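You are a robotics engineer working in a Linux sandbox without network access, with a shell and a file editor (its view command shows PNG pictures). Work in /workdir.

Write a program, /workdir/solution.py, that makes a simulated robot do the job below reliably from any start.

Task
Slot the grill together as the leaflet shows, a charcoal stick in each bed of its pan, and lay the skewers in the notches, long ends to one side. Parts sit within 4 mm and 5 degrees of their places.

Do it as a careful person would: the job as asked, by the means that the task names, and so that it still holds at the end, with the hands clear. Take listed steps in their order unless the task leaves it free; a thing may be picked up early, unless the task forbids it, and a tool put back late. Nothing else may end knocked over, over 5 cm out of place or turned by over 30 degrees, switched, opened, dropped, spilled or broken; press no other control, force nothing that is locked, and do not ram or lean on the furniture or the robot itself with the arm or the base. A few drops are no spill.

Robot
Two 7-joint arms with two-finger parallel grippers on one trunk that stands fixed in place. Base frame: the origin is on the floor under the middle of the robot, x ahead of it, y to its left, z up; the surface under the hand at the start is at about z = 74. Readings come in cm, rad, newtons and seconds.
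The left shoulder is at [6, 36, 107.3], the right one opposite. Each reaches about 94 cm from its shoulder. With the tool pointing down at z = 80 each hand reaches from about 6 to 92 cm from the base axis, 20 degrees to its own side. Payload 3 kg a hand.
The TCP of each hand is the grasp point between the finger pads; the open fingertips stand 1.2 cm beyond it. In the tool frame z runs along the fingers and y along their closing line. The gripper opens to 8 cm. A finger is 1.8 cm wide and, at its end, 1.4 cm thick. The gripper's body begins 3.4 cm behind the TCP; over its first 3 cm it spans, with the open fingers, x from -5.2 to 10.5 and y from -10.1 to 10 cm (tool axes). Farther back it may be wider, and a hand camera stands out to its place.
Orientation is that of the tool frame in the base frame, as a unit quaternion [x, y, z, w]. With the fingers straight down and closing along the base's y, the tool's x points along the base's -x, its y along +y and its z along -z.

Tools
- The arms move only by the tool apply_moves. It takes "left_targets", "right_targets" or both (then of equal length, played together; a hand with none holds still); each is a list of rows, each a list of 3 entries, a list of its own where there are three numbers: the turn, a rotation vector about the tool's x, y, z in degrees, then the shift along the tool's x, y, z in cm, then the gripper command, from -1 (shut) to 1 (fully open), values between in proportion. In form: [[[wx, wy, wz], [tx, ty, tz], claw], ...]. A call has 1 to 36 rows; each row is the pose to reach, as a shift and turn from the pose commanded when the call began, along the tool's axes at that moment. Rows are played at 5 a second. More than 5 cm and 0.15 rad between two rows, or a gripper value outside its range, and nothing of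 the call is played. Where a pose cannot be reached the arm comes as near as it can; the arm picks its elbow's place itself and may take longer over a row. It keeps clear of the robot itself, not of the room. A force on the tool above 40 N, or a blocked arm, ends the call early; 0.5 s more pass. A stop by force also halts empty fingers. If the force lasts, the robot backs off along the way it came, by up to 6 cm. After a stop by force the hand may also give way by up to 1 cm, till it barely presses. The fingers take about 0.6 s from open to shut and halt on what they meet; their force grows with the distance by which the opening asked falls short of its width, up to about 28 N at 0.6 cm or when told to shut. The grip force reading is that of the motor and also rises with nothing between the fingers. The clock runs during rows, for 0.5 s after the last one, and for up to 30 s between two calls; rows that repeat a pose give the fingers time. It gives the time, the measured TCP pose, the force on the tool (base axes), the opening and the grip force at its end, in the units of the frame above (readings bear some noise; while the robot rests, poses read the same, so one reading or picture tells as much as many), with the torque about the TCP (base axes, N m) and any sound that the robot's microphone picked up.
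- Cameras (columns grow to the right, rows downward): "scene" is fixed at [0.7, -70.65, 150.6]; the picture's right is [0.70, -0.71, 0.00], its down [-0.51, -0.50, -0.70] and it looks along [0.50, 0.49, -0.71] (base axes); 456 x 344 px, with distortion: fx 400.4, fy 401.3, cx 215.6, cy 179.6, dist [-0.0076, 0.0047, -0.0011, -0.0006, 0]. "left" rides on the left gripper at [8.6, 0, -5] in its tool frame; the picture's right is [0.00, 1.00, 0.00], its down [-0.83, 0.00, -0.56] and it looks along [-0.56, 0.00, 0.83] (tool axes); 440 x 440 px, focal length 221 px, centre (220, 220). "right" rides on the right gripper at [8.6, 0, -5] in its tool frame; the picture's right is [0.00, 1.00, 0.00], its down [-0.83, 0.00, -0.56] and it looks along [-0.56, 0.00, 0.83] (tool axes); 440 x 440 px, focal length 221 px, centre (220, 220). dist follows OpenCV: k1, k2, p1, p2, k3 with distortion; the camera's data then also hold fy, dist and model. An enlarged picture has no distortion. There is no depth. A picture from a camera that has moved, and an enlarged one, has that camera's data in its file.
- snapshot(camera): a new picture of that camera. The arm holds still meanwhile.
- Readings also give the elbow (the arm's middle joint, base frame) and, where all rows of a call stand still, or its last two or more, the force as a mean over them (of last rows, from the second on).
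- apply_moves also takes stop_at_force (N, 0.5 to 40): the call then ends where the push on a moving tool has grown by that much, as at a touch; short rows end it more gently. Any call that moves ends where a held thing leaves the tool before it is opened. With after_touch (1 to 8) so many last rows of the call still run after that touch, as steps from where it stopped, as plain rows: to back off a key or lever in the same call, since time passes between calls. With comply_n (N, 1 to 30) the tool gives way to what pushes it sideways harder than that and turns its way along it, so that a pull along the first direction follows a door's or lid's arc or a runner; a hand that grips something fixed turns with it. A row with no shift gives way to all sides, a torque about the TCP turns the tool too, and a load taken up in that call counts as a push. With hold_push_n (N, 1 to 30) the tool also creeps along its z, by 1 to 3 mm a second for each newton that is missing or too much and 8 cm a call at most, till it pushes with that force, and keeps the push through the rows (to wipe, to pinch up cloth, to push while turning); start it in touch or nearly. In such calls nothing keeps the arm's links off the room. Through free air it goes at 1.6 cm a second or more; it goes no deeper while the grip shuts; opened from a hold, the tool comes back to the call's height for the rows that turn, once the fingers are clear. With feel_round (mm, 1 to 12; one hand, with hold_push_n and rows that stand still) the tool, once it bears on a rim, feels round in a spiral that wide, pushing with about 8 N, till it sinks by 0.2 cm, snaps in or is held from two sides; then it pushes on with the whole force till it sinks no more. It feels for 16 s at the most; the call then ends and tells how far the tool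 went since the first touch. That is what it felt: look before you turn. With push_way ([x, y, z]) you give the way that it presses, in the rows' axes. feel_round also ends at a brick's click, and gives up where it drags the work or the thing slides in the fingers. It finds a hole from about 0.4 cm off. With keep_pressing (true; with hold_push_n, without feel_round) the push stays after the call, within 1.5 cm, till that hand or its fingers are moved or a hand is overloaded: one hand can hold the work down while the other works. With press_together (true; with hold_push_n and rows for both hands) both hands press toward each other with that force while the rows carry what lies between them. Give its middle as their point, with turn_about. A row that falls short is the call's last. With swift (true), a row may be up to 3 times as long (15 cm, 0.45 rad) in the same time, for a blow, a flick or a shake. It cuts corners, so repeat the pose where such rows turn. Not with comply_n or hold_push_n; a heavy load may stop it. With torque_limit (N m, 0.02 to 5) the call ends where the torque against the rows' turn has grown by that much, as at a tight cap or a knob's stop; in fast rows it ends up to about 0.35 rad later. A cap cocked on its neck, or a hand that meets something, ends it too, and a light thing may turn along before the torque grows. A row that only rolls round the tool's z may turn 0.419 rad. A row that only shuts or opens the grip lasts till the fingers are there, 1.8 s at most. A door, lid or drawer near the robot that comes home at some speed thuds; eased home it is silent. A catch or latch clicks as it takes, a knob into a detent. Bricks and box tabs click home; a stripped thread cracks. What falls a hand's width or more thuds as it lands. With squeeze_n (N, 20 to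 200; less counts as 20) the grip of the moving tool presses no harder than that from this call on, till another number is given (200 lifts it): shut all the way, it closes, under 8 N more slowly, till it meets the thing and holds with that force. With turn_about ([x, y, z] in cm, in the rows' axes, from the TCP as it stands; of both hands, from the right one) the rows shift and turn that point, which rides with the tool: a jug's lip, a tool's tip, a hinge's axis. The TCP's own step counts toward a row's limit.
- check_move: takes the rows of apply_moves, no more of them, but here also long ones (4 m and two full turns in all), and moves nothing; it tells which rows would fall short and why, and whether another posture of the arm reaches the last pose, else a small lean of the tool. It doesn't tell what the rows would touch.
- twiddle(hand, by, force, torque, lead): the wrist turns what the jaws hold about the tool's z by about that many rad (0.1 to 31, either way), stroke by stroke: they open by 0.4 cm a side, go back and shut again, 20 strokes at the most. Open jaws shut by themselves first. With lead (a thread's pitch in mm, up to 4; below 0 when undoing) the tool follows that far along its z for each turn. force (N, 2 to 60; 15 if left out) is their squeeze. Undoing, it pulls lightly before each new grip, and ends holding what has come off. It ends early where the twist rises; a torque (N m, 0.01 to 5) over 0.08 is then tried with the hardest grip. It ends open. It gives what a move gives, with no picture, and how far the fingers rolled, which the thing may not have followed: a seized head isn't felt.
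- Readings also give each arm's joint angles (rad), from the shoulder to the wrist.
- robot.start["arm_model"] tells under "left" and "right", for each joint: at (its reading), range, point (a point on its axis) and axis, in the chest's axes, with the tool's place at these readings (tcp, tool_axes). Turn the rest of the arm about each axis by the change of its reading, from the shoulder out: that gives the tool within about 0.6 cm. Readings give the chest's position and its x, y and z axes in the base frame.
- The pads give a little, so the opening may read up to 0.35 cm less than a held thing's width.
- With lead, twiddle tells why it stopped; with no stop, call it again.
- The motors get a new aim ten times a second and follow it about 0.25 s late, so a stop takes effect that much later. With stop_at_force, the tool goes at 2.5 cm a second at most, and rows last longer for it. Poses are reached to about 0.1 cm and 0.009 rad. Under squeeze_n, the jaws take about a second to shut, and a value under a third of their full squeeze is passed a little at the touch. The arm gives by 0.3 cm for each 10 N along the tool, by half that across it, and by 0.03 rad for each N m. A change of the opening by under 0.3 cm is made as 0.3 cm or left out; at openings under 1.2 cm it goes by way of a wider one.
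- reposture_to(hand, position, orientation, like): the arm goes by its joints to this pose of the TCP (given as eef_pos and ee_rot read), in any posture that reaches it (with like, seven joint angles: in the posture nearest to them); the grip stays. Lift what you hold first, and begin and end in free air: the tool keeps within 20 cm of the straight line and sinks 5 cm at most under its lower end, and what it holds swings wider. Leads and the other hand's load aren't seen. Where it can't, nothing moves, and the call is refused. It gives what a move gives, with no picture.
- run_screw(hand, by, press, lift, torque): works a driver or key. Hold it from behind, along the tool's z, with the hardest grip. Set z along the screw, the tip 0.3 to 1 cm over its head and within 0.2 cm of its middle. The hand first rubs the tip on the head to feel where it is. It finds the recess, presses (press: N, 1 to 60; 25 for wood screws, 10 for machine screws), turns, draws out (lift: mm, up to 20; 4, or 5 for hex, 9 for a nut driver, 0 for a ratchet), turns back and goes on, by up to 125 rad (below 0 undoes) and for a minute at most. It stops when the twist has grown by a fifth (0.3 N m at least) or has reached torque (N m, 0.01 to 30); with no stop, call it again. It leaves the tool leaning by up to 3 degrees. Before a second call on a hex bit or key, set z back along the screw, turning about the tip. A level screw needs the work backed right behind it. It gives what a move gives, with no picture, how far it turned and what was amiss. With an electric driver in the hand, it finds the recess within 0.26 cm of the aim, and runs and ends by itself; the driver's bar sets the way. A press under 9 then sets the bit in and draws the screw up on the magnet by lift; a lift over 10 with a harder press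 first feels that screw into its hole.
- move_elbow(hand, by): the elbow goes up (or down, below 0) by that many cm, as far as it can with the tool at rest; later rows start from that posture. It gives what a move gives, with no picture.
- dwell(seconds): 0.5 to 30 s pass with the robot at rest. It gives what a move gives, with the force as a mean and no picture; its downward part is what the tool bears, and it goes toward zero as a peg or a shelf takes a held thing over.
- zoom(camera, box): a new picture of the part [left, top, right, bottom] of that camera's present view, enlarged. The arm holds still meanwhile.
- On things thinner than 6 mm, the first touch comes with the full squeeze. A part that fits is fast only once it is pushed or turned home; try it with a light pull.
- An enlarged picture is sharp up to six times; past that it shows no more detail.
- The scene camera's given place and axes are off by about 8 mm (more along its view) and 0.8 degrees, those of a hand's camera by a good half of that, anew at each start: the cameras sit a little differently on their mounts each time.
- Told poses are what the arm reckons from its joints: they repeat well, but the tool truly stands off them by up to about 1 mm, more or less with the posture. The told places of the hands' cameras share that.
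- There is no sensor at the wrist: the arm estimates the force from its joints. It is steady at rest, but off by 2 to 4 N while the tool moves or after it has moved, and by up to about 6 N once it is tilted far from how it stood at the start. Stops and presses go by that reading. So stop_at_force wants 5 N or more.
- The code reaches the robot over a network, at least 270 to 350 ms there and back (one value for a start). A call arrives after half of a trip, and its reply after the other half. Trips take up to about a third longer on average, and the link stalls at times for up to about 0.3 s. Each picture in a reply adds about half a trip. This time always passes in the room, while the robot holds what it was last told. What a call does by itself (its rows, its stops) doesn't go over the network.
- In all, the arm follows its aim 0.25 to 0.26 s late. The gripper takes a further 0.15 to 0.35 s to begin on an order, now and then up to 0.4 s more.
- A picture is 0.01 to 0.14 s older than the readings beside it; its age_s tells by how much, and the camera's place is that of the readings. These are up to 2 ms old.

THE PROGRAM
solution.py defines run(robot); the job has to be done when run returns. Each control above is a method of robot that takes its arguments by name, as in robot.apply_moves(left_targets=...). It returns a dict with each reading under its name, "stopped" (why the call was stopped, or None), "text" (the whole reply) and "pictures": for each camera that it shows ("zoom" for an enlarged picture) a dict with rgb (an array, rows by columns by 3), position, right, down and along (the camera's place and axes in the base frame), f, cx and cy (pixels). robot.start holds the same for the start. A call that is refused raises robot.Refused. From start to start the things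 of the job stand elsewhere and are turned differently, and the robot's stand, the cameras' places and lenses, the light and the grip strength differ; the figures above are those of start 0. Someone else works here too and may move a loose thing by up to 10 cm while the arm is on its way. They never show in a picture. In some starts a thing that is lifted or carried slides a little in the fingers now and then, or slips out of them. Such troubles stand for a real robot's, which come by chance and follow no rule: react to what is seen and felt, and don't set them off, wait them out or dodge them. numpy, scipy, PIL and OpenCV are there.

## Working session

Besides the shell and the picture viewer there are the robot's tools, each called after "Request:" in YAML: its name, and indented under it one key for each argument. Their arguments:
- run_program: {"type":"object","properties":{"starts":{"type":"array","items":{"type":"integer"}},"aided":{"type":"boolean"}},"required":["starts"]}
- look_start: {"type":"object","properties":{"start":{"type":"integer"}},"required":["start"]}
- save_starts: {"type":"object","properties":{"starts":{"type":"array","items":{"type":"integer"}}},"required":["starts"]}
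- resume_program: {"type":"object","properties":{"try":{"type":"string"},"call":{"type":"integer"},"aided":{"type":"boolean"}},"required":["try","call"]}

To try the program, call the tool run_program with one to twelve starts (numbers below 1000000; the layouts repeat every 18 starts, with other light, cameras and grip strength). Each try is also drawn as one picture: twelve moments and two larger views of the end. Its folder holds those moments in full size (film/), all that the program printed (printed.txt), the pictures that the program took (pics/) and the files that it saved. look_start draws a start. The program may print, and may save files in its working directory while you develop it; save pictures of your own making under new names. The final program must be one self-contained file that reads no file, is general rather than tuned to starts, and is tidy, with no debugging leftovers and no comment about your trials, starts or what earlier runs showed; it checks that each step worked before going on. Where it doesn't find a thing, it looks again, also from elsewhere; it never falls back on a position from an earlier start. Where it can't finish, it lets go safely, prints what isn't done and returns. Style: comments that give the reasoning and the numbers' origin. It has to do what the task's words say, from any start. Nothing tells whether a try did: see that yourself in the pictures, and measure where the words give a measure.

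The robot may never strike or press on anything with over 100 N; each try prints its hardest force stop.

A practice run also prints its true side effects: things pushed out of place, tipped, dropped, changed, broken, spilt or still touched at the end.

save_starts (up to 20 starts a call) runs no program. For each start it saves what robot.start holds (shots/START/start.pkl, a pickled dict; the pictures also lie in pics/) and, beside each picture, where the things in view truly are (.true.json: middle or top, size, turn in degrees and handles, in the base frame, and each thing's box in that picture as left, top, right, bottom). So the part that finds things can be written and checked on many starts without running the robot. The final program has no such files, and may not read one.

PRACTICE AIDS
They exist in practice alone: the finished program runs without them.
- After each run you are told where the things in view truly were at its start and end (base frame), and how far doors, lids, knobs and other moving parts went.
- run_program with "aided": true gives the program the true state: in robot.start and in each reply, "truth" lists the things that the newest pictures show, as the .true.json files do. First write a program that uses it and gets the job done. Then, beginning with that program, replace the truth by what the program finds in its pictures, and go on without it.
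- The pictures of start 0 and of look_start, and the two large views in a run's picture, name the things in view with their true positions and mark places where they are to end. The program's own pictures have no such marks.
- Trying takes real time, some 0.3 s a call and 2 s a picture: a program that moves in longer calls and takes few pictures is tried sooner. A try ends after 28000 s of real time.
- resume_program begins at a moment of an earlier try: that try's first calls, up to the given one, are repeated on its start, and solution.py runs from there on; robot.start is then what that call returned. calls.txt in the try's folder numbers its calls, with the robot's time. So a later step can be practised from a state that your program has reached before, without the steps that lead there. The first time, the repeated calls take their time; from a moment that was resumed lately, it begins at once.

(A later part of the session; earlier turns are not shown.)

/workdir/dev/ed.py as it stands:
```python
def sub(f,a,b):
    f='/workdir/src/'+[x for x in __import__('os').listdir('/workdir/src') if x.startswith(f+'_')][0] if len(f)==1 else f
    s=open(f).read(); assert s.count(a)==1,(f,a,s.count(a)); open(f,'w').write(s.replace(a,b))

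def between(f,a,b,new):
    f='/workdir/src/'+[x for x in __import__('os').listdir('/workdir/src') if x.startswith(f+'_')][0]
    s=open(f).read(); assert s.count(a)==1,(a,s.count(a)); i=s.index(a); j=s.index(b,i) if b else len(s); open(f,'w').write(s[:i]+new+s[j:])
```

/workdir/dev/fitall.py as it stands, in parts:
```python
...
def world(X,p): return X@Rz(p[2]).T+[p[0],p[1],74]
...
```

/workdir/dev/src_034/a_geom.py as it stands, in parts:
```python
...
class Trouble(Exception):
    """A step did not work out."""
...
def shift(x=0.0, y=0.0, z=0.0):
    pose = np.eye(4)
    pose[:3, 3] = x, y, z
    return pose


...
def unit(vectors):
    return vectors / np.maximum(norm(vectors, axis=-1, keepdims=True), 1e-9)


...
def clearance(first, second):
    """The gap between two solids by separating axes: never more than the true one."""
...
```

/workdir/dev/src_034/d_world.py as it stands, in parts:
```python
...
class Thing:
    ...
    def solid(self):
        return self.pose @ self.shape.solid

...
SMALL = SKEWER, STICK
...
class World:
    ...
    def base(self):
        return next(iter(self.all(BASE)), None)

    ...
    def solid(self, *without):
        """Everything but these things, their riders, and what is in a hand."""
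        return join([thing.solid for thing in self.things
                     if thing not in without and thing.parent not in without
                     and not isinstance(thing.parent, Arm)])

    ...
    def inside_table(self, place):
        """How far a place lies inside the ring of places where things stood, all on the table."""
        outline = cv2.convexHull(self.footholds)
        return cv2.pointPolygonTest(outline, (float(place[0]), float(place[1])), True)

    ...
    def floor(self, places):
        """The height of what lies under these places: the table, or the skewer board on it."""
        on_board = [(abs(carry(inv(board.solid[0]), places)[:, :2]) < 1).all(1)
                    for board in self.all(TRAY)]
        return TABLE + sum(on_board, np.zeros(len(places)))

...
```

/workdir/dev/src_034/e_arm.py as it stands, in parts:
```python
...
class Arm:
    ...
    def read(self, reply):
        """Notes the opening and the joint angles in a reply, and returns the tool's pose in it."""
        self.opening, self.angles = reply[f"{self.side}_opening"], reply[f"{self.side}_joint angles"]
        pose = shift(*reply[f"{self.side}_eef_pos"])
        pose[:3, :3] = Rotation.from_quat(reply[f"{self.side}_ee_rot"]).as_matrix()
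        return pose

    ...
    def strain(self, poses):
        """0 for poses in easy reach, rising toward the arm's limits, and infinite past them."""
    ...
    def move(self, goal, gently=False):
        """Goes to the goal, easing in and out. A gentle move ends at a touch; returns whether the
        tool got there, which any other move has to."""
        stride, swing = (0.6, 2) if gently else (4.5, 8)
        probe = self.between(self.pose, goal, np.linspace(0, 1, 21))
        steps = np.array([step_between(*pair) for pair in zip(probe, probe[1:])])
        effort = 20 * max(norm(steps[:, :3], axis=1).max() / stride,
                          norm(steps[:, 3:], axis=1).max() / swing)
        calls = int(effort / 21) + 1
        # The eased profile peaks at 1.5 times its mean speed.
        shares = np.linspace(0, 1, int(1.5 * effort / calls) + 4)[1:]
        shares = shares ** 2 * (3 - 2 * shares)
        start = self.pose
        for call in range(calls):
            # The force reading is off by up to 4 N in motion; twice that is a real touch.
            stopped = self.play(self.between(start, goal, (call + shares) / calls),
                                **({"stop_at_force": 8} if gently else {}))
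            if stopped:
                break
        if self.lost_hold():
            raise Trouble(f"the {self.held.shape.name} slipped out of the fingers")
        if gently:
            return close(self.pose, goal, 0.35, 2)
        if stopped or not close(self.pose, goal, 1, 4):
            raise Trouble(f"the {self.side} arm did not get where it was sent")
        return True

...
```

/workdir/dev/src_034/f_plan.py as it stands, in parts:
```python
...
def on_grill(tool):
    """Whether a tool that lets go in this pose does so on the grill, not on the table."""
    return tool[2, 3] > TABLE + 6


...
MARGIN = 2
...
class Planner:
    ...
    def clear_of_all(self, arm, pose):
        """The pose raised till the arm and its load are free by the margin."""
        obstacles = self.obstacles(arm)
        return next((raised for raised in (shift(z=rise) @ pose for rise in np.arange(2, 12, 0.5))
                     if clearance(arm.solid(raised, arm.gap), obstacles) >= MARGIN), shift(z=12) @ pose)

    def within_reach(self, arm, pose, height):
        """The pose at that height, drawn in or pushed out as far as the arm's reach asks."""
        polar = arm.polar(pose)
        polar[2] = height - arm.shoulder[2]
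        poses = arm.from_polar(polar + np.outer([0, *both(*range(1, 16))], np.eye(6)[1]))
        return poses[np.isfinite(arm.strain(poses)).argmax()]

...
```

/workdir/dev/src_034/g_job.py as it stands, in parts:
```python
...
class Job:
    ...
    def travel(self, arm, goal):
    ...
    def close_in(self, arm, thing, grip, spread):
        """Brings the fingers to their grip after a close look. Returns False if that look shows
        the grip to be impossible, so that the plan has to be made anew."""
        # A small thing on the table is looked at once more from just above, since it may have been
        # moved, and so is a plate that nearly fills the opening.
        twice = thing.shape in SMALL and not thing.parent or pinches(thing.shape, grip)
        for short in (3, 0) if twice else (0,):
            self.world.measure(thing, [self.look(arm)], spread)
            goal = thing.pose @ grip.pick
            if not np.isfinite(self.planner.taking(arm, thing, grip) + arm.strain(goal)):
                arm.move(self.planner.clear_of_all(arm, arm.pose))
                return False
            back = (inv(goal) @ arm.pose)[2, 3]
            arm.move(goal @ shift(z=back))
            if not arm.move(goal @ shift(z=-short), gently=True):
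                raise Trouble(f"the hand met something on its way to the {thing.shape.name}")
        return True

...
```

```bash
cd /workdir && cat src/a_geom.py src/b_shapes.py
```

```text
"""Builds the skewer grill of the leaflet: end plates, pan, charcoal, side plates, skewers.

Lengths are in cm and poses are 4x4 matrices in the base frame. The parts' sizes were measured
in calibrated close-ups of the hand cameras; the robot's figures come from its description.
"""
import itertools
from collections import namedtuple
from copy import copy

import cv2
import numpy as np
from numpy.linalg import inv, norm
from scipy.ndimage import gaussian_filter1d, grey_dilation
from scipy.spatial.transform import Rotation

TABLE = 74.0
UP = np.array([0.0, 0.0, 1.0])
# The tool with its fingers straight down; its camera then looks ahead along x.
DOWN = np.diag([-1.0, 1, -1, 1])


class Trouble(Exception):
    """A step did not work out."""


# ---------------------------------------------------------------- geometry

def shift(x=0.0, y=0.0, z=0.0):
    pose = np.eye(4)
    pose[:3, 3] = x, y, z
    return pose


def turn(x=0.0, y=0.0, z=0.0):
    """The pose of a rotation vector given in degrees."""
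    pose = np.eye(4)
    pose[:3, :3] = Rotation.from_rotvec([x, y, z], degrees=True).as_matrix()
    return pose


def steps_to_poses(steps):
    """Poses of steps (x, y, z, then a rotation vector in degrees), one or many."""
    steps = np.asarray(steps, float)
    poses = np.zeros(steps.shape[:-1] + (4, 4))
    turns = Rotation.from_rotvec(steps[..., 3:].reshape(-1, 3), degrees=True)
    poses[..., :3, :3] = turns.as_matrix().reshape(steps.shape[:-1] + (3, 3))
    poses[..., :3, 3] = steps[..., :3]
    poses[..., 3, 3] = 1
    return poses


def spin(degrees):
    """Turns about z, one or many."""
    return steps_to_poses(np.multiply.outer(degrees, np.eye(6)[5]))


def step_between(start, end):
    """The step, in the axes of start, that leads to end."""
    change = inv(start) @ end
    return np.r_[change[:3, 3], Rotation.from_matrix(change[:3, :3]).as_rotvec(degrees=True)]


def close(first, second, distance, angle):
    step = step_between(first, second)
    return norm(step[:3]) <= distance and norm(step[3:]) <= angle


def carry(pose, points):
    """Points of a frame (or of many frames), as the outer frame has them."""
    return points @ np.swapaxes(pose[..., :3, :3], -1, -2) + pose[..., None, :3, 3]


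def unit(vectors):
    return vectors / np.maximum(norm(vectors, axis=-1, keepdims=True), 1e-9)


def dot(first, second):
    return (first * second).sum(-1)


def heading(vectors):
    return np.degrees(np.arctan2(vectors[..., 1], vectors[..., 0]))


def lattice(xs, ys, zs):
    return np.array(list(itertools.product(*map(np.atleast_1d, (xs, ys, zs)))), float)


CUBE = lattice((-1, 1), (-1, 1), (-1, 1))


def box(x, y, z, pose=np.eye(4)):
    """A one-box solid. Each span is (low, high), or a half size about zero.

    A solid is an array of boxes, each the matrix that maps the cube of +-1 onto it, so that
    pose @ solid moves it.
    """
    spans = np.array([span if np.ndim(span) else (-span, span) for span in (x, y, z)], float)
    return (pose @ shift(*spans.mean(1)) @ np.diag([*np.ptp(spans, axis=1) / 2, 1]))[None]


def frames(origins, along, across):
    """Poses with their x along and their y across, which are square to each other."""
    x, y = unit(along), unit(across)
    poses = np.tile(np.eye(4), (len(origins), 1, 1))
    poses[:, :3] = np.stack([x, y, np.cross(x, y), origins], -1)
    return poses


def join(solids):
    return np.concatenate([np.zeros((0, 4, 4)), *solids])


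def stack(poses):
    return np.reshape(list(poses), (-1, 4, 4))


def swept(poses, solid):
    """The solid at all of these poses."""
    return join(poses[:, None] @ solid)


def clearance(first, second):
    """The gap between two solids by separating axes: never more than the true one."""
    apart = first[:, None, :3, 3] - second[None, :, :3, 3]
    radius = [norm(solid[:, :3, :3], axis=(1, 2)) for solid in (first, second)]
    i, j = np.nonzero(norm(apart, axis=2) < radius[0][:, None] + radius[1] + 5)
    if not len(i):
        return 5.0
    a, b = first[i, :3, :3].swapaxes(1, 2), second[j, :3, :3].swapaxes(1, 2)
    sides = np.concatenate([a, b], 1)
    axes = unit(np.concatenate([sides, np.cross(a[:, :, None], b[:, None]).reshape(-1, 9, 3)], 1))
    gaps = abs(axes @ apart[i, j, :, None])[..., 0] - abs(axes @ sides.swapaxes(1, 2)).sum(2)
    return min(5.0, np.where(norm(axes, axis=2) > 0.5, gaps, -np.inf).max(1).min())


def hidden(points, eye, solid):
    """Which points have a box of the solid between them and the eye."""
    if not len(points):
        return np.zeros(0, bool)
    # Only boxes near the cone from the eye round the points can hide any.
    middle, offsets = points.mean(0), solid[:, :3, 3] - eye
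    ahead = np.clip(offsets @ (middle - eye) / np.sum((middle - eye) ** 2), 0, 1)[:, None]
    beside = norm(offsets - ahead * (middle - eye), axis=1) - norm(solid[:, :3, :3], axis=(1, 2))
    solid = solid[beside < ahead[:, 0] * norm(points - middle, axis=1).max() + 2]
    into = inv(solid)
    start = carry(into, points)
    way = carry(into, eye[None]) - start
    way[abs(way) < 1e-9] = 1e-9
    # The boxes are shrunk by 0.6 mm, so that they do not hide their own edges.
    size = np.maximum(1 - 0.06 / norm(solid[:, :3, :3], axis=1), 0.2)[:, None]
    low, high = (-size - start) / way, (size - start) / way
    enter, leave = np.minimum(low, high).max(2), np.maximum(low, high).min(2)
    return (np.maximum(enter, 0) < np.minimum(leave, 1)).any(0)


def edge(start, end, faces=(UP, UP), crease=True, spacing=0.3):
    """Samples of an edge: point, direction, the normals of its two faces, and whether it shows
    when both of these face the camera (on black things only the outline does)."""
    start, end = np.array(start, float), np.array(end, float)
    count = max(1, round(norm(end - start) / spacing))
    points = start + ((np.arange(count) + 0.5) / count)[:, None] * (end - start)
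    rest = np.r_[unit(end - start), faces[0], faces[1], crease]
    return np.hstack([points, np.tile(rest, (count, 1))])


def carry_edges(pose, edges):
    moved = edges.copy()
    moved[:, :12] = (edges[:, :12].reshape(-1, 4, 3) @ pose[:3, :3].T).reshape(-1, 12)
    moved[:, :3] += pose[:3, 3]
    return moved


def prism(outline, low, high, pose, crease=False, spacing=0.3):
    """The edges of an anticlockwise outline in the xy plane of pose, drawn out along its z."""
    corners = np.c_[outline, np.zeros(len(outline))]
    following = np.roll(corners, -1, 0)
    normals = unit(np.cross(following - corners, UP))
    edges = []
    for k, (a, b) in enumerate(zip(corners, following)):
        edges += [edge(a + z * UP, b + z * UP, (normals[k], side * UP), crease, spacing)
                  for z, side in ((low, -1), (high, 1))]
        if np.cross(normals[k - 1], normals[k])[2] > 0:
            edges.append(edge(a + low * UP, a + high * UP, normals[[k - 1, k]], crease, spacing))
    return carry_edges(pose, np.vstack(edges))


# ---------------------------------------------------------------- shapes

class Shape:
    """What a kind of thing is like, in its own frame (x along its length, z up).

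    solid serves for collisions and for what it hides, edges for fitting, and patches for finding
    it: (colour, weight, points), the colour being expected there or, under a weight below zero,
    not expected. The first patch has the colour by which the thing is looked for. A round thing
    has a core, inside its surface, for what it hides of itself. standing has the patches of a
    thing that looks different in its slot.
    """

    def __init__(self, name, solid, edges=np.zeros((0, 13)), patches=(), core=None, standing=None):
        self.name, self.solid, self.edges, self.patches = name, solid, edges, patches
        self.core = solid if core is None else core
        self.standing = standing or patches
        self.corners = carry(solid, CUBE).reshape(-1, 3)
        # In each of the six directions, the step that moves the farthest corner by 1 cm.
        levers = norm(np.cross(self.corners[:, None], np.eye(3)), axis=2).max(0)
        self.unit_step = np.r_[1, 1, 1, np.degrees(1 / levers)]


def both(*values):
    return [side * value for value in values for side in (1, -1)]


def plate(half, vents, crease):
    """The edges of an upright plate, from the right half of its outline (bottom to top) and the
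    middles of its 8 mm vent holes."""
    hole = 0.42 * np.array([(np.sin(a), np.cos(a)) for a in (np.arange(8) + 0.5) * np.pi / 4])
    outlines = [np.array(half + [(-x, z) for x, z in half[::-1]])] + [hole + vent for vent in vents]
    return np.vstack([prism(outline, -0.15, 0.15, turn(x=90), crease) for outline in outlines])


def fourfold(lines):
    """Level edges seen from above, each with its mirror images in x and y."""
    return np.vstack([edge(*(np.array(line) * [x, y, 1])) for line in lines
                      for x in (1, -1) for y in (1, -1)])


def lathe(profile, sides=16):
    """The edges of a body turned about x, from its profile of (x, radius)."""
    def round_x(x, radius, k):
        angle = 2 * np.pi * k / sides
        return np.array([x, radius * np.cos(angle), radius * np.sin(angle)])

    slopes = [(r0 - r1, x1 - x0) for (x0, r0), (x1, r1) in itertools.pairwise(profile)]
    normals = unit(np.array([(-1, 0), *slopes, (1, 0)]))
    edges = []
    for k, (n, point) in itertools.product(range(sides), enumerate(profile)):
        edges.append(edge(round_x(*point, k), round_x(*point, k + 1),
                          [round_x(*normal, k + 0.5) for normal in normals[n:n + 2]], False))
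        if n:
            edges.append(edge(round_x(*profile[n - 1], k), round_x(*point, k),
                              [round_x(*normals[n], k + half) for half in both(0.5)], False))
    return np.vstack(edges)


SLOTS = both(12.5)
SLITS = both(4.5)
# The outer beds are at 8.4; a little farther in, the finger has more room at the pan's wall.
BEDS = both(2.8, 8.35)
NOTCHES = 3.4 * np.arange(-3, 4)

BASE = Shape(
    "base",
    join([box(15, 7.5, (0, 1.6))] + [box(1.8, 7.2, (1.6, 4), shift(x)) for x in SLOTS]),
    fourfold([((0, y, 1.63), (9.6, y, 1.63)) for y in (6.5, 7.39)]
             + [((10.54, 0, 1.65), (10.54, 6, 1.65))]
             + [((x, 0, 4), (x, 5.5, 4)) for x in (10.92, 12.09, 12.9, 14.04)]
             + [((11.2, y, 4), (13.8, y, 4)) for y in (6.32, 7.04)]
             + [((x, 5.87, 4), (x + 0.7, 5.87, 4)) for x in (11.1, 13.1)]),
    [("brown", 1, lattice(both(11.5, 13.5), np.arange(-6, 7, 2), 4)),
     ("grey", 1, lattice(np.arange(-8, 9, 4), (-5.5, 0, 5.5), 1.6))])

END_PLATE = Shape(
    "end plate",
    join([box(6, 0.15, (0, 7))] + [box(1.95, 0.15, (7, 10), shift(x)) for x in both(4.05)]),
    plate([(6, 0), (6, 10), (5.08, 10), (4.69, 9.2), (4.69, 7.5), (4.31, 7.5), (4.31, 9.2),
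           (3.92, 10), (2.68, 10), (2.05, 8.5), (2.05, 7)],
          [(1.8 * k, 3.7) for k in range(-2, 3)], crease=False),
    [("black", 1, np.vstack([lattice(both(1.8, 5.3), 0, (2.5, 4.8, 6.3)),
                             lattice(both(3.3), 0, (7.5, 9))])),
     ("black", -0.5, np.vstack([lattice(both(7.2), 0, (3, 6, 9)), lattice(both(3.5), 0, 11.5)]))])

SIDE_PLATE = Shape(
    "side plate",
    box(14.5, 0.15, (0, 7.6)),
    plate([(11.92, 0), (12.31, 0.8), (12.31, 2.5), (12.69, 2.5), (12.69, 0.8), (13.08, 0),
           (14.5, 0), (14.5, 7.6)]
          + [(x + dx, z) for x in NOTCHES[:3:-1] for dx, z in ((1.2, 7.6), (0, 6.4), (-1.2, 7.6))]
          + [(1.2, 7.6), (0.01, 6.4)],
          [(1.7 * k, 3) for k in range(-6, 7)], crease=True),
    [("grey", 1, lattice(both(1.7, 5.1, 8.5, 11.6, 13.8), 0, (0.7, 4.5, 6.9))),
     ("grey", -0.4, np.vstack([lattice(both(3, 9), 0, (-1, 8.6)), lattice(both(15.5), 0, (2, 6))])),
     ("grey", -0.3, lattice(NOTCHES, 0, 7.3))],
    # Upright, its faces mirror the table, and only its top edge is grey.
    standing=[("grey", weight, lattice(both(1.7, 5.1, 8.5, 12, 13, 14), y, 7.6))
              for weight, y in ((1, 0), (-0.5, both(0.8)))])

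PAN = Shape(
    "pan",
    join([box(12, 4, (0, 0.4))]
         + [box(12, 0.15, (0, 2.4), shift(y=y)) for y in both(3.85)]
         + [box(0.15, 4, (0, 2.4), shift(x)) for x in both(11.85)]
         + [box(0.9, 2, (2.1, 2.4), shift(x)) for x in both(12.9)]
         + [box(1.1, 3.6, (0.4, 1.1), shift(x)) for x in (0, *both(5.6, 10.9))]),
    fourfold([((x, 0, 1.11), (x, 3.4, 1.11)) for x in (1.11, 4.49, 6.7, 10.09)]
             + [((x, 3.62, 1.11), (x + length, 3.62, 1.11)) for x, length in ((0, 1), (4.6, 2), (10.2, 1))]
             + [((0, y, 2.39), (11.4, y, 2.39)) for y in (3.84, 3.99)]
             + [((11.8, 0, 2.39), (11.8, 3.4, 2.39)), ((12, 2.2, 2.39), (12, 3.4, 2.39)),
                ((13.79, 0, 2.41), (13.79, 2, 2.41)), ((12.2, 2, 2.41), (13.8, 2, 2.41))]),
    [("grey", 1, np.vstack([lattice(both(0.3, 5.6, 10.8), (-3, 0, 3), 1.2),
                            lattice(both(13), both(1.2), 2.4)])),
     ("grey", -0.7, np.vstack([lattice(both(3, 9), both(5.6), 1.2), lattice(both(15), both(1), 2.4)]))])

# A charcoal stick is a hexagonal prism that lies on a flat; its frame is at its middle.
STICK = Shape(
    "charcoal stick",
    join([box(3.3, 0.866, 1.5, turn(x=angle)) for angle in (0, 60, 120)]),
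    prism(1.72 * np.array([(np.sin(a), -np.cos(a)) for a in np.arange(6) * np.pi / 3]), -3.29, 3.29,
          turn(y=90)),
    [("black", 1, lattice(both(0.9, 2.7), both(0.9), 0)),
     ("black", -0.7, np.vstack([lattice(both(0.9, 2.7), both(3), 0),
                                lattice(both(4.8), both(0.8), 0)]))])

# A skewer's frame is at the middle of the meat, with x toward the long end.
SKEWER = Shape(
    "skewer",
    join([box((-6.2, 12.5), 0.42, 0.42), box(3.3, 1.05, 1.05)]),
    lathe([(-6.22, 0.46), (-3.62, 0.46), (-2.66, 0.99), (-1.2, 1.06), (1.2, 1.06), (2.66, 0.99),
           (3.62, 0.46), (12.51, 0.39)]),
    [("meat", 1, lattice(both(0.9, 2.6), both(0.45), 0)),
     ("stalk", 1, lattice([-5.6, -4.4, *np.linspace(4.4, 11.9, 6)], 0, 0)),
     ("meat", -0.3, lattice(both(1.3), both(1.8), 0))],
    core=box(3, 0.68, 0.68))

HOLDER = Shape("plate holder", join([box(7, 8.2, (0, 0.8)), box(5.1, 8.2, (0, 2.5))]))
# The plates stand 4 cm apart on the holder's floor, the end plates side by side.
HOLDER_PLACES = [(shape, shift(0, y, 0.8)) for shape, y in
                 ((END_PLATE, -6), (END_PLATE, -2), (SIDE_PLATE, 2), (SIDE_PLATE, 6))]

TRAY = Shape(
    "skewer board",
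    box(15.5, 10.4, (0, 1)),
    fourfold([((0, 10, 1), (15, 10, 1)), ((15.1, 0, 1), (15.1, 10, 1))]),
    [("green", 1, np.vstack([lattice(both(2.1, 6.4, 10.7), both(3, 9.2), 1), lattice(both(14.4), both(3, 9.2), 1)])),
     ("green", -1, np.vstack([lattice(both(4, 12), both(11), 1), lattice(both(16.2), both(3, 8), 1)]))])

# The leaflet is an A3 tent card that leans back by 25 degrees; its frame is at its front foot.
LEAFLET_FACE = turn(x=-25)
LEAFLET = Shape(
    "leaflet",
    join([box(21.2, (0, 0.3), (0, 30), LEAFLET_FACE), box(21.2, (0, 19), (0, 0.2)),
          box(21.2, (8, 19), (0, 17))]),
    carry_edges(LEAFLET_FACE, np.vstack(
        [edge(a, b, [(0, -1, 0)] * 2, spacing=0.6) for a, b in
         (((-21, 0, 0.1), (21, 0, 0.1)), ((21, 0, 0), (21, 0, 29)), ((-21, 0, 0), (-21, 0, 29)))])),
    [("white", 1, carry(LEAFLET_FACE, np.vstack([lattice(np.linspace(-20, 20, 9), 0, 1.2),
                                                 lattice(both(20.2, 10.3), 0, (6, 11))]))),
     ("wood", 0.7, lattice(np.linspace(-20, 20, 9), -1.2, 0)),
     ("wood", 0.7, lattice(both(22.5, 25), (1, 3, 5), 0))])


def hand_solid(opening):
    """The gripper in its tool frame: fingertips, shafts, palm, and the two boxes on its sides."""
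    half = opening / 2
    fingers = [box(1.1, np.sort(side * (half + np.array(y))), z) for side in (1, -1)
               for y, z in (((0, 1.32), (-0.65, 1.2)), ((0.6, 1.9), (-1.45, -0.65)),
                            ((1.1, 2.4), (-3.4, -1.45)))]
    return join(fingers + [box(1.8, 10.1, (-4.4, -3.35)), box(2.7, 10.2, (-10, -4.4)),
                           box((-5.3, 0), 4.5, (-10, -4.6)), box((0, 10.6), 2.5, (-9.5, -4.2))])
```

```bash
cd /workdir && python - <<'E'
exec(open('/workdir/dev/ed.py').read())
sub('f','''    def within_reach(self, arm, pose, height):''','''    def off_the_edge(self, arm):
        """The arm's pose, moved level toward the grill as far as the way is free, till its load
        is 6 cm inside the known part of the table."""
        place, obstacles, pose = arm.held.pose[:3, 3], self.obstacles(arm), arm.pose
        stride = 2 * unit((self.world.base.pose[:3, 3] - place) * [1, 1, 0])
        for strides in range(5):
            nearer = shift(*stride) @ pose
            if (self.world.inside_table(place + strides * stride) > 6 or arm.strain(nearer) > 1
                    or clearance(arm.solid(nearer, arm.gap), obstacles) < MARGIN - 0.3):
                break
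            pose = nearer
        return pose

    def within_reach(self, arm, pose, height):''')
sub('g','''        arm.move(self.planner.clear_of_all(arm, arm.pose))
        return not rolled
''','''        arm.move(self.planner.clear_of_all(arm, arm.pose))
        if thing.shape in SMALL and not on_grill(arm.origin[0]):
            # What can roll is not raised near the table's edge: a fall there may end on the floor.
            self.travel(arm, self.planner.off_the_edge(arm))
        return not rolled
''')
sub('e','''            raise Trouble(f"the {self.side} arm did not get where it was sent")''',
'''            raise Trouble(f"the {self.side} arm fell short ({stopped or 'out of reach'})")''')
E
awk 'length>100{print FILENAME":"FNR": "$0}' src/*.py | cut -c5-; cat src/c_view.py
```

```text
b_shapes.py:111:              + [((x, 3.62, 1.11), (x + length, 3.62, 1.11)) for x, length in ((0, 1), (4.6, 2), (10.2, 1))]
b_shapes.py:117:      ("grey", -0.7, np.vstack([lattice(both(3, 9), both(5.6), 1.2), lattice(both(15), both(1), 2.4)]))])
b_shapes.py:149:     [("green", 1, np.vstack([lattice(both(2.1, 6.4, 10.7), both(3, 9.2), 1), lattice(both(14.4), both(3, 9.2), 1)])),
b_shapes.py:150:      ("green", -1, np.vstack([lattice(both(4, 12), both(11), 1), lattice(both(16.2), both(3, 8), 1)]))])
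c_view.py:261:     # The description has the mounts off by a good half of 8 mm and 0.8 degrees, most along the view.
d_world.py:120:         """(parent, shape, pose) of the slots for plates in the holder and the grill that hold none."""
d_world.py:292:                 pose, support = self.fit(part.shape, part.pose, part.spread, views, self.solid(part))
d_world.py:302:         them. A plate that is there shows over two thirds of its edges, one that is not about half."""
e_arm.py:27:         self.opening, self.angles = reply[f"{self.side}_opening"], reply[f"{self.side}_joint angles"]
e_arm.py:39:         wrist = poses[..., :3, 3] - 20.7 * axis + 8.8 * unit(back - axis * dot(back, axis)[..., None])
e_arm.py:57:                          tilt[..., 0], tilt[..., 1], (twist - middle + 180) % 360 - 180 + middle], -1)
e_arm.py:76:         room = np.stack([(71.6 - span) / 1.5, (span - 22.5) / 3, (bend - 10) / 15, (156 - twist) / 15,
e_arm.py:101:         # The readings scatter by more than the arm misses its aim, so the aim is kept if it is near.
e_arm.py:175:         return View(picture, self.pose @ self.mount, join([fingers_and_palm, in_the_way]), self.wood)
f_plan.py:45:                               cost + flip * flipped + abs(pitch) / 8 + abs(roll) / 6 + abs(skew) / 5))
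f_plan.py:65:     PAN: grips(PAN, [(shift(0, y, z), cost) for y in both(3.85) for z, cost in ((2.5, 0), (2.7, 1))],
f_plan.py:80:              for grip in grips(SKEWER, [(spot, cost + extra) for spot, cost in STALK_SPOTS], gap, 0.7,
f_plan.py:172:         like = join(other.solid for other in support if other.shape is thing.shape and other is not thing)
f_plan.py:183:                 options.append((arm.grip.cost, arm, thing, arm.grip._replace(hold=inv(thing.local))))
f_plan.py:188:                 options += [(grip.cost + strain + 1.5 * thing.failed.count(id(grip)), arm, thing, grip)
f_plan.py:230:         for place in lattice(np.arange(30, 85, 3), np.arange(-51, 52, 3), TABLE + at_rest(thing.shape)[2, 3]):
f_plan.py:249:             [arm.strain(spots @ choice[0].hold) + self.reaching(arm, drops).min() for arm in self.arms], 0)
f_plan.py:273:                         clearance(pinch.hold @ hand_solid(8), grip.hold @ hand_solid(grip.gap)) < 0.8):
f_plan.py:283:                     solids = [arm.solid(way[k], gap) for (arm, way), gap in zip(ways, (8, grip.gap))]
f_plan.py:307:             if clearance(thing.solid, others) < room or world.inside_table(thing.pose[:3, 3]) < inside:
f_plan.py:339:                     worst = max(worst, arm.strain(pose) + self.crowding(arm, pose, 0, thing, boards))
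f_plan.py:351:         strains = self.reaching(arm, swept(either_way(shape, place), stack(grip.hold for grip in easy)))
f_plan.py:354:             strains += arm.strain(swept(plates, stack(grip.pick for grip in easy))).min(initial=np.inf)
f_plan.py:359:                    for shape, places in leaflet_steps(self.long_ends(base_pose)) for place in places)
f_plan.py:392:                      if clearance(arm.solid(raised, arm.gap), obstacles) >= MARGIN), shift(z=12) @ pose)
f_plan.py:435:         # The camera looks 34 degrees off the fingers; the part is to be 4 below the picture's middle.
f_plan.py:438:                           @ shift(*-CAMERA_MOUNT[:3, 3]) for azimuth, elevation, distance in angles])
f_plan.py:448:                     and clearance(solid, other.solid([other.pose, shift(z=-8) @ other.pose], 8)) > 4):
g_job.py:14: IN_HAND = {**dict.fromkeys(PLATES, [0.5, 0.06, 0.4, 0.7, 3, 0.7]), PAN: [0.5, 0.2, 0.4, 0.7, 3, 0.7],
g_job.py:83:         long_ends = np.sign(parts[SKEWER][1, 0]) if SKEWER in parts else self.planner.long_ends(base.pose)
g_job.py:96:             yield (shape, [place for place in places if not any(self.fills(t, place) for t in things)],
g_job.py:135:                 if thing in held or not held and planner.walled_in(thing, self.grill_to_come(stand, shape)):
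g_job.py:148:         # The farthest place gets the first choice among the parts; one on the grill takes the nearest.
g_job.py:390:                     upright = arm.held and arm.held.shape in PLATES and not pinches(arm.held.shape, arm.grip)


# ---------------------------------------------------------------- pictures

# Colours as ranges of lightness, red over green, and green over blue. All three are logarithms
# relative to the table's wood in the same camera, which cancels exposure and colour cast.
COLOURS = {
    "wood": ((-0.6, 0.4), (-0.08, 0.07), (-0.14, 0.13)),
    "black": ((-9, -0.66), (-0.3, 0.04), (-0.5, -0.08)),
    "grey": ((-0.7, 0.8), (-0.24, -0.05), (-0.4, -0.16)),
    "white": ((-0.2, 0.8), (-0.24, -0.05), (-0.45, -0.16)),
    "brown": ((-9, -0.1), (0.06, 9), (-0.3, 9)),
    "meat": ((-0.6, 9), (0.03, 9), (-0.4, -0.08)),
    "stalk": ((-0.45, 9), (-0.32, -0.1), (-0.13, 9)),
    "green": ((-9, 0.1), (-9, -0.19), (-0.28, 9)),
}
COLOUR_SOFTNESS = 0.2, 0.04, 0.06


def tints(logs):
    return np.stack([logs.mean(-1), logs[..., 0] - logs[..., 1], logs[..., 1] - logs[..., 2]], -1)


def wood_colour(views):
    """The commonest warm colour of the table in front of the robot, as logarithms."""
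    spots = lattice(np.arange(45, 85), np.arange(-45, 50), TABLE)
    logs = np.log(np.vstack([view.sample(view.rgb, spots)[0][view.frames(view.project(spots))]
                             for view in views]) + 4)
    warmth = logs[:, 0] - logs[:, 2]
    colour = np.median(logs[warmth > np.median(warmth)], 0)
    for _ in range(8):
        weights = np.exp(-0.5 * np.square(tints(logs - colour) / COLOUR_SOFTNESS).sum(1))
        colour = weights @ logs / weights.sum()
    return colour


class View:
    """A picture with the pose of its camera (x right, y down, z along the view)."""

    def __init__(self, picture, camera, hand=join([]), wood=None):
        self.rgb = np.asarray(picture["rgb"], np.float32)
        self.focal = picture["f"]
        self.centre = np.array([picture["cx"], picture["cy"]]) - 0.5
        self.size = np.array(self.rgb.shape[1::-1])
        self.camera = camera
        self.hand = hand
        self.wood = wood
        self.maps = {}
        # The root evens out the grain and brings up edges in dark places.
        self.tones = np.sqrt(self.rgb * 255)

    @property
    def eye(self):
        return self.camera[:3, 3]

    def project(self, points):
        local = (points - self.eye) @ self.camera[:3, :3]
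        return local[..., :2] / np.maximum(local[..., 2:], 0.5) * self.focal + self.centre

    def frames(self, pixels, margin=0):
        return ((pixels >= margin) & (pixels <= self.size - 1 - margin)).all(-1)

    def at_height(self, pixels, height):
        rays = np.c_[(pixels - self.centre) / self.focal, np.ones(len(pixels))]
        rays = rays @ self.camera[:3, :3].T
        return self.eye + rays * (height - self.eye[2]) / np.minimum(rays[:, 2:], -0.01)

    def sample(self, image, points):
        """The image's values where the points appear, and which of them are in the picture."""
        pixels = self.project(points)
        columns, rows = np.moveaxis(np.clip(pixels + 0.5, 0, self.size - 1).astype(int), -1, 0)
        return image[rows, columns], self.frames(pixels)

    def colour_map(self, colour):
        """How well each pixel has that colour, from 0 to 1."""
        if colour not in self.maps:
            tint = tints(np.log(cv2.GaussianBlur(self.rgb, (0, 0), 0.6) + 4) - self.wood)
            low, high = np.transpose(COLOURS[colour])
            inside = np.minimum(tint - low, high - tint) / COLOUR_SOFTNESS + 0.5
            self.maps[colour] = np.clip(inside, 0, 1).prod(2).astype(np.float32)
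        return self.maps[colour]

    def uncovered(self, solid):
        """The pixels that show neither the solid nor the camera's own hand."""
        mask = np.ones(self.rgb.shape[:2], np.uint8)
        boxes = carry(join([solid, self.hand]), CUBE)
        for corners in boxes[((boxes - self.eye) @ self.camera[:3, 2]).max(1) > 0.5]:
            outline = cv2.convexHull(np.rint(self.project(corners)).astype(np.int32))
            cv2.fillConvexPoly(mask, outline, 0)
        return cv2.erode(mask, None)

    def visible_edges(self, pose, edges, solid, most=500):
        """Those edge samples of a thing at pose that this view shows past the solid."""
        placed = carry_edges(pose, edges)
        sight = unit(self.eye - placed[:, :3])
        facing = (placed[:, 6:12].reshape(-1, 2, 3) * sight[:, None]).sum(2) > 0
        shown = np.where(placed[:, 12] > 0, facing.any(1), facing.sum(1) == 1)
        shown &= abs((sight * placed[:, 3:6]).sum(1)) < 0.97
        shown &= self.frames(self.project(placed[:, :3]), 5)
        shown[shown] = ~hidden(placed[shown, :3], self.eye, join([solid, self.hand]))
        chosen = np.flatnonzero(shown)
        return edges[chosen[np.linspace(0, len(chosen) - 1, min(most, len(chosen))).astype(int)]]

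    def contrast_across(self, pose, edges, reach):
        """For each edge sample: the contrast at half-pixel offsets across its picture, out to
        reach, and how many pixels it moves that way for each unit of a step of the pose."""
        def pixels_at(step):
            return self.project(carry(pose @ steps_to_poses(step), edges[:, :3]))

        pixels = pixels_at(np.zeros(6))
        along = unit(self.project(carry(pose, edges[:, :3] + 0.01 * edges[:, 3:6])) - pixels)
        across = along[:, ::-1] * [-1, 1]
        rates = ((pixels_at(0.01 * np.eye(6)) - pixels) * across).sum(2).T / 0.01
        offsets = np.arange(-2 * reach - 6, 2 * reach + 7) / 2
        line = pixels[:, None] + offsets[:, None] * across[:, None]
        tones = sum(cv2.remap(self.tones, (line + k * along[:, None]).astype(np.float32), None,
                              cv2.INTER_LINEAR, borderMode=cv2.BORDER_REPLICATE)
                    for k in (-2, -1, 0, 1, 2)) / 5
        slope = gaussian_filter1d(tones, 1.6, axis=1, order=1)[:, 6:-6]
        return 2 * norm(slope, axis=2), rates


def best_step(contrast, rates, spread, prior, rng):
    """The step that puts most edge samples on contrast, by a search from blurred to sharp."""
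    merit = np.log(contrast / (contrast + 6) + 1e-3)
    middle, rows = contrast.shape[1] // 2, np.arange(len(rates))
    steps = np.vstack([np.zeros(6), rng.normal(size=(3000, 6)) * spread])
    for blur in (6, 4, 2.5, 1.5, 1, 0.6):
        # Peaks are widened, not averaged: an average would favour cluttered places.
        bell = -np.square(np.arange(-int(5 * blur), int(5 * blur) + 1) / 2 / blur) / 2
        widened = np.exp(grey_dilation(merit, structure=bell[None]))
        columns = np.clip(np.rint(2 * steps @ rates.T).astype(int) + middle, 0, 2 * middle)
        score = widened[rows, columns].mean(1) - 0.001 * prior(steps)
        best = steps[np.argsort(-score)[:100]]
        scatter = inv(rates.T @ rates / len(rates) / (0.35 * blur) ** 2 + np.diag(4 / spread ** 2))
        jitter = rng.normal(size=(1400, 6)) @ np.linalg.cholesky(scatter).T
        steps = np.vstack([best, np.repeat(best, 14, 0) + jitter])
    return best[0]


def nearest_peaks(contrast):
    """The offset in pixels of each row's likeliest peak, and whether it has one."""
    middle = contrast.shape[1] // 2
    before, here, after = contrast[:, :-2], contrast[:, 1:-1], contrast[:, 2:]
    offsets = np.arange(1 - middle, middle) / 2
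    merit = ((here >= before) & (here > after)) * np.sqrt(here) * np.exp(-offsets ** 2 / 6)
    at = np.arange(len(contrast)), merit.argmax(1)
    bend = np.minimum(before[at] - 2 * here[at] + after[at], -1e-6)
    # A contrast of 3 is about twice what the grain of a plain surface gives.
    found = (merit[at] > 0) & (here[at] > 3)
    return (offsets[at[1]] + 0.25 * (before[at] - after[at]) / bend) * found, found


def fit_edges(pose, spread, sights):
    """Fits a model to pictures. spread is the doubt about pose, as a step in its own axes;
    sights(pose) gives the views with the edge samples that each shows.

    Returns the pose and the share of the samples that lie on an edge of the picture.
    """
    first, spread, rng = pose, np.maximum(spread, 1e-3), np.random.default_rng(0)

    def measure(reach):
        parts = [view.contrast_across(pose, edges, reach) for view, edges in seen if len(edges)]
        return [np.vstack(column) for column in zip(*parts)]

    for scale in (1, 0.4, 0, 0, 0):
        seen = sights(pose)
        if sum(len(edges) for _, edges in seen) < 12:
            return first, 0.0
        gone = step_between(first, pose)
        contrast, rates = measure(4)
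        if scale:
            reach = np.clip(3 * scale * np.percentile(norm(rates * spread, axis=1), 90), 6, 80)
            step = best_step(*measure(int(reach)), scale * spread,
                             lambda steps: (((gone + steps) / spread) ** 2).sum(1), rng)
        else:
            offsets, found = nearest_peaks(contrast)
            step = np.zeros(6)
            for _ in range(6):
                # Cauchy weights; neighbouring samples share their errors, hence the 0.2.
                weights = 0.2 * found / (0.5 + (offsets - rates @ step) ** 2)
                normal = rates.T @ (rates * weights[:, None]) + np.diag(spread ** -2.0)
                step = np.linalg.solve(normal, rates.T @ (weights * offsets) - gone / spread ** 2)
        pose = pose @ steps_to_poses(step)
    return pose, np.mean(found & (abs(offsets - rates @ step) < 1))


def colour_share(colour, points, views, masks, doubt=1e-6):
    """How well points have a colour, as the mean of the views that show them, and how many do.
    With doubt, a point counts for less the fewer views show it."""
    total = count = 0
    for view, mask in zip(views, masks):
        value, framed = view.sample(np.where(mask, view.colour_map(colour), -1), points)
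        shown = framed & (value >= 0)
        total, count = total + value * shown, count + shown
    return total / (count + doubt), count


def likeness(shape, poses, views, masks):
    """How well the pictures have the shape's colours at each of these poses; 1 at the most."""
    score = sum(weight * colour_share(colour, carry(poses, points), views, masks, 0.2)[0].mean(-1)
                for colour, weight, points in shape.patches)
    return score / sum(max(weight, 0) for _, weight, _ in shape.patches)


def likeliest_pose(shape, rests, spread, views, masks, allowed, rng):
    """Searches for a shape that lies as one of the rests, shifted and turned on the table.

    Guesses put a point of its first patch on a pixel of that colour. The best ones are bred, by
    steps in proportion to the spread, in the directions in which that is not slight.
    """
    colour, _, points = shape.patches[0]
    guesses, count = [], 60000 // len(views)
    for view, mask in zip(views, masks):
        pixels = np.argwhere(view.colour_map(colour) * mask > 0.5)[:, ::-1]
        if len(pixels):
            poses = spin(rng.uniform(0, 360, count)) @ rng.choice(rests, count)
            anchors = carry(poses, rng.choice(points, (count, 1)))[:, 0]
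            spots = view.at_height(rng.choice(pixels, count), anchors[:, 2:])
            poses[:, :3, 3] += spots - anchors
            agreed = colour_share(colour, spots, views, masks)[0] > 0.4
            guesses.append(poses[agreed & allowed(poses)])
    poses = rng.permutation(join(guesses))[:12000]
    if not len(poses):
        return None
    for scatter in (2.5, 1.7, 1.1, 0.6, 0.3, 0):
        best = poses[np.argsort(-likeness(shape, poses, views, masks))[:150]]
        steps = rng.normal(size=(1500, 6)) * scatter * spread * (spread > 0.1)
        poses = np.resize(best, (1500, 4, 4)) @ steps_to_poses(steps)
        poses = join([best, poses[allowed(poses)]])
    return best[0]


# The hand camera as the robot's description gives it, in the tool frame.
CAMERA_MOUNT = shift(8.6, 0, -5) @ turn(y=-34.2) @ turn(z=90)
# Edges of a finger that this camera sees (x, y outward from the pad's face, z), and the palm's.
FINGER_EDGES = [
    ((1.09, 0.06, -0.574), (1.113, 0.672, -0.591)), ((1.036, 0.807, -0.45), (1.033, 0.811, 0.8)),
    ((0.776, 0.108, 1.122), (0.891, 0.718, 1.047)), ((1.024, 1.295, -0.45), (1.012, 1.295, 0.749)),
    ((-0.628, 0.076, -0.567), (-0.618, 0.578, -0.585)),
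    ((1.047, 1.466, -0.661), (1.172, 2.246, -2.024)),
    ((-0.709, 0.717, -0.669), (-0.781, 1.186, -1.476)),
    ((1.186, 2.35, -2.254), (1.166, 2.357, -3.003))]
PALM_EDGE = (1.645, -5, -3.377), (1.645, 5, -3.377)


def true_mount(pictures):
    """Where a hand camera sits in the tool frame, from (picture, opening) pairs of the fingers."""
    seen = []
    for picture, opening in pictures:
        lines = [(np.array(line) + [0, opening / 2, 0]) * [1, side, 1]
                 for line in FINGER_EDGES for side in (1, -1)]
        edges = np.vstack([edge(*line, spacing=norm(line[1] - line[0]) / 8) for line in lines]
                          + [edge(*PALM_EDGE, spacing=0.25)])
        seen.append((View(picture, np.eye(4)), carry_edges(inv(CAMERA_MOUNT), edges)))

    def sights(pose):
        return [(view, edges[view.frames(view.project(carry(pose, edges[:, :3])), 5)])
                for view, edges in seen]

    # The description has the mounts off by a good half of 8 mm and 0.8 degrees, most along the view.
    error, support = max((fit_edges(shift(z=depth), [0.35, 0.35, 0.45, 0.3, 0.3, 0.3], sights)
                          for depth in (-0.8, 0, 0.8)), key=lambda fit: fit[1])
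    return CAMERA_MOUNT @ inv(error), support
```

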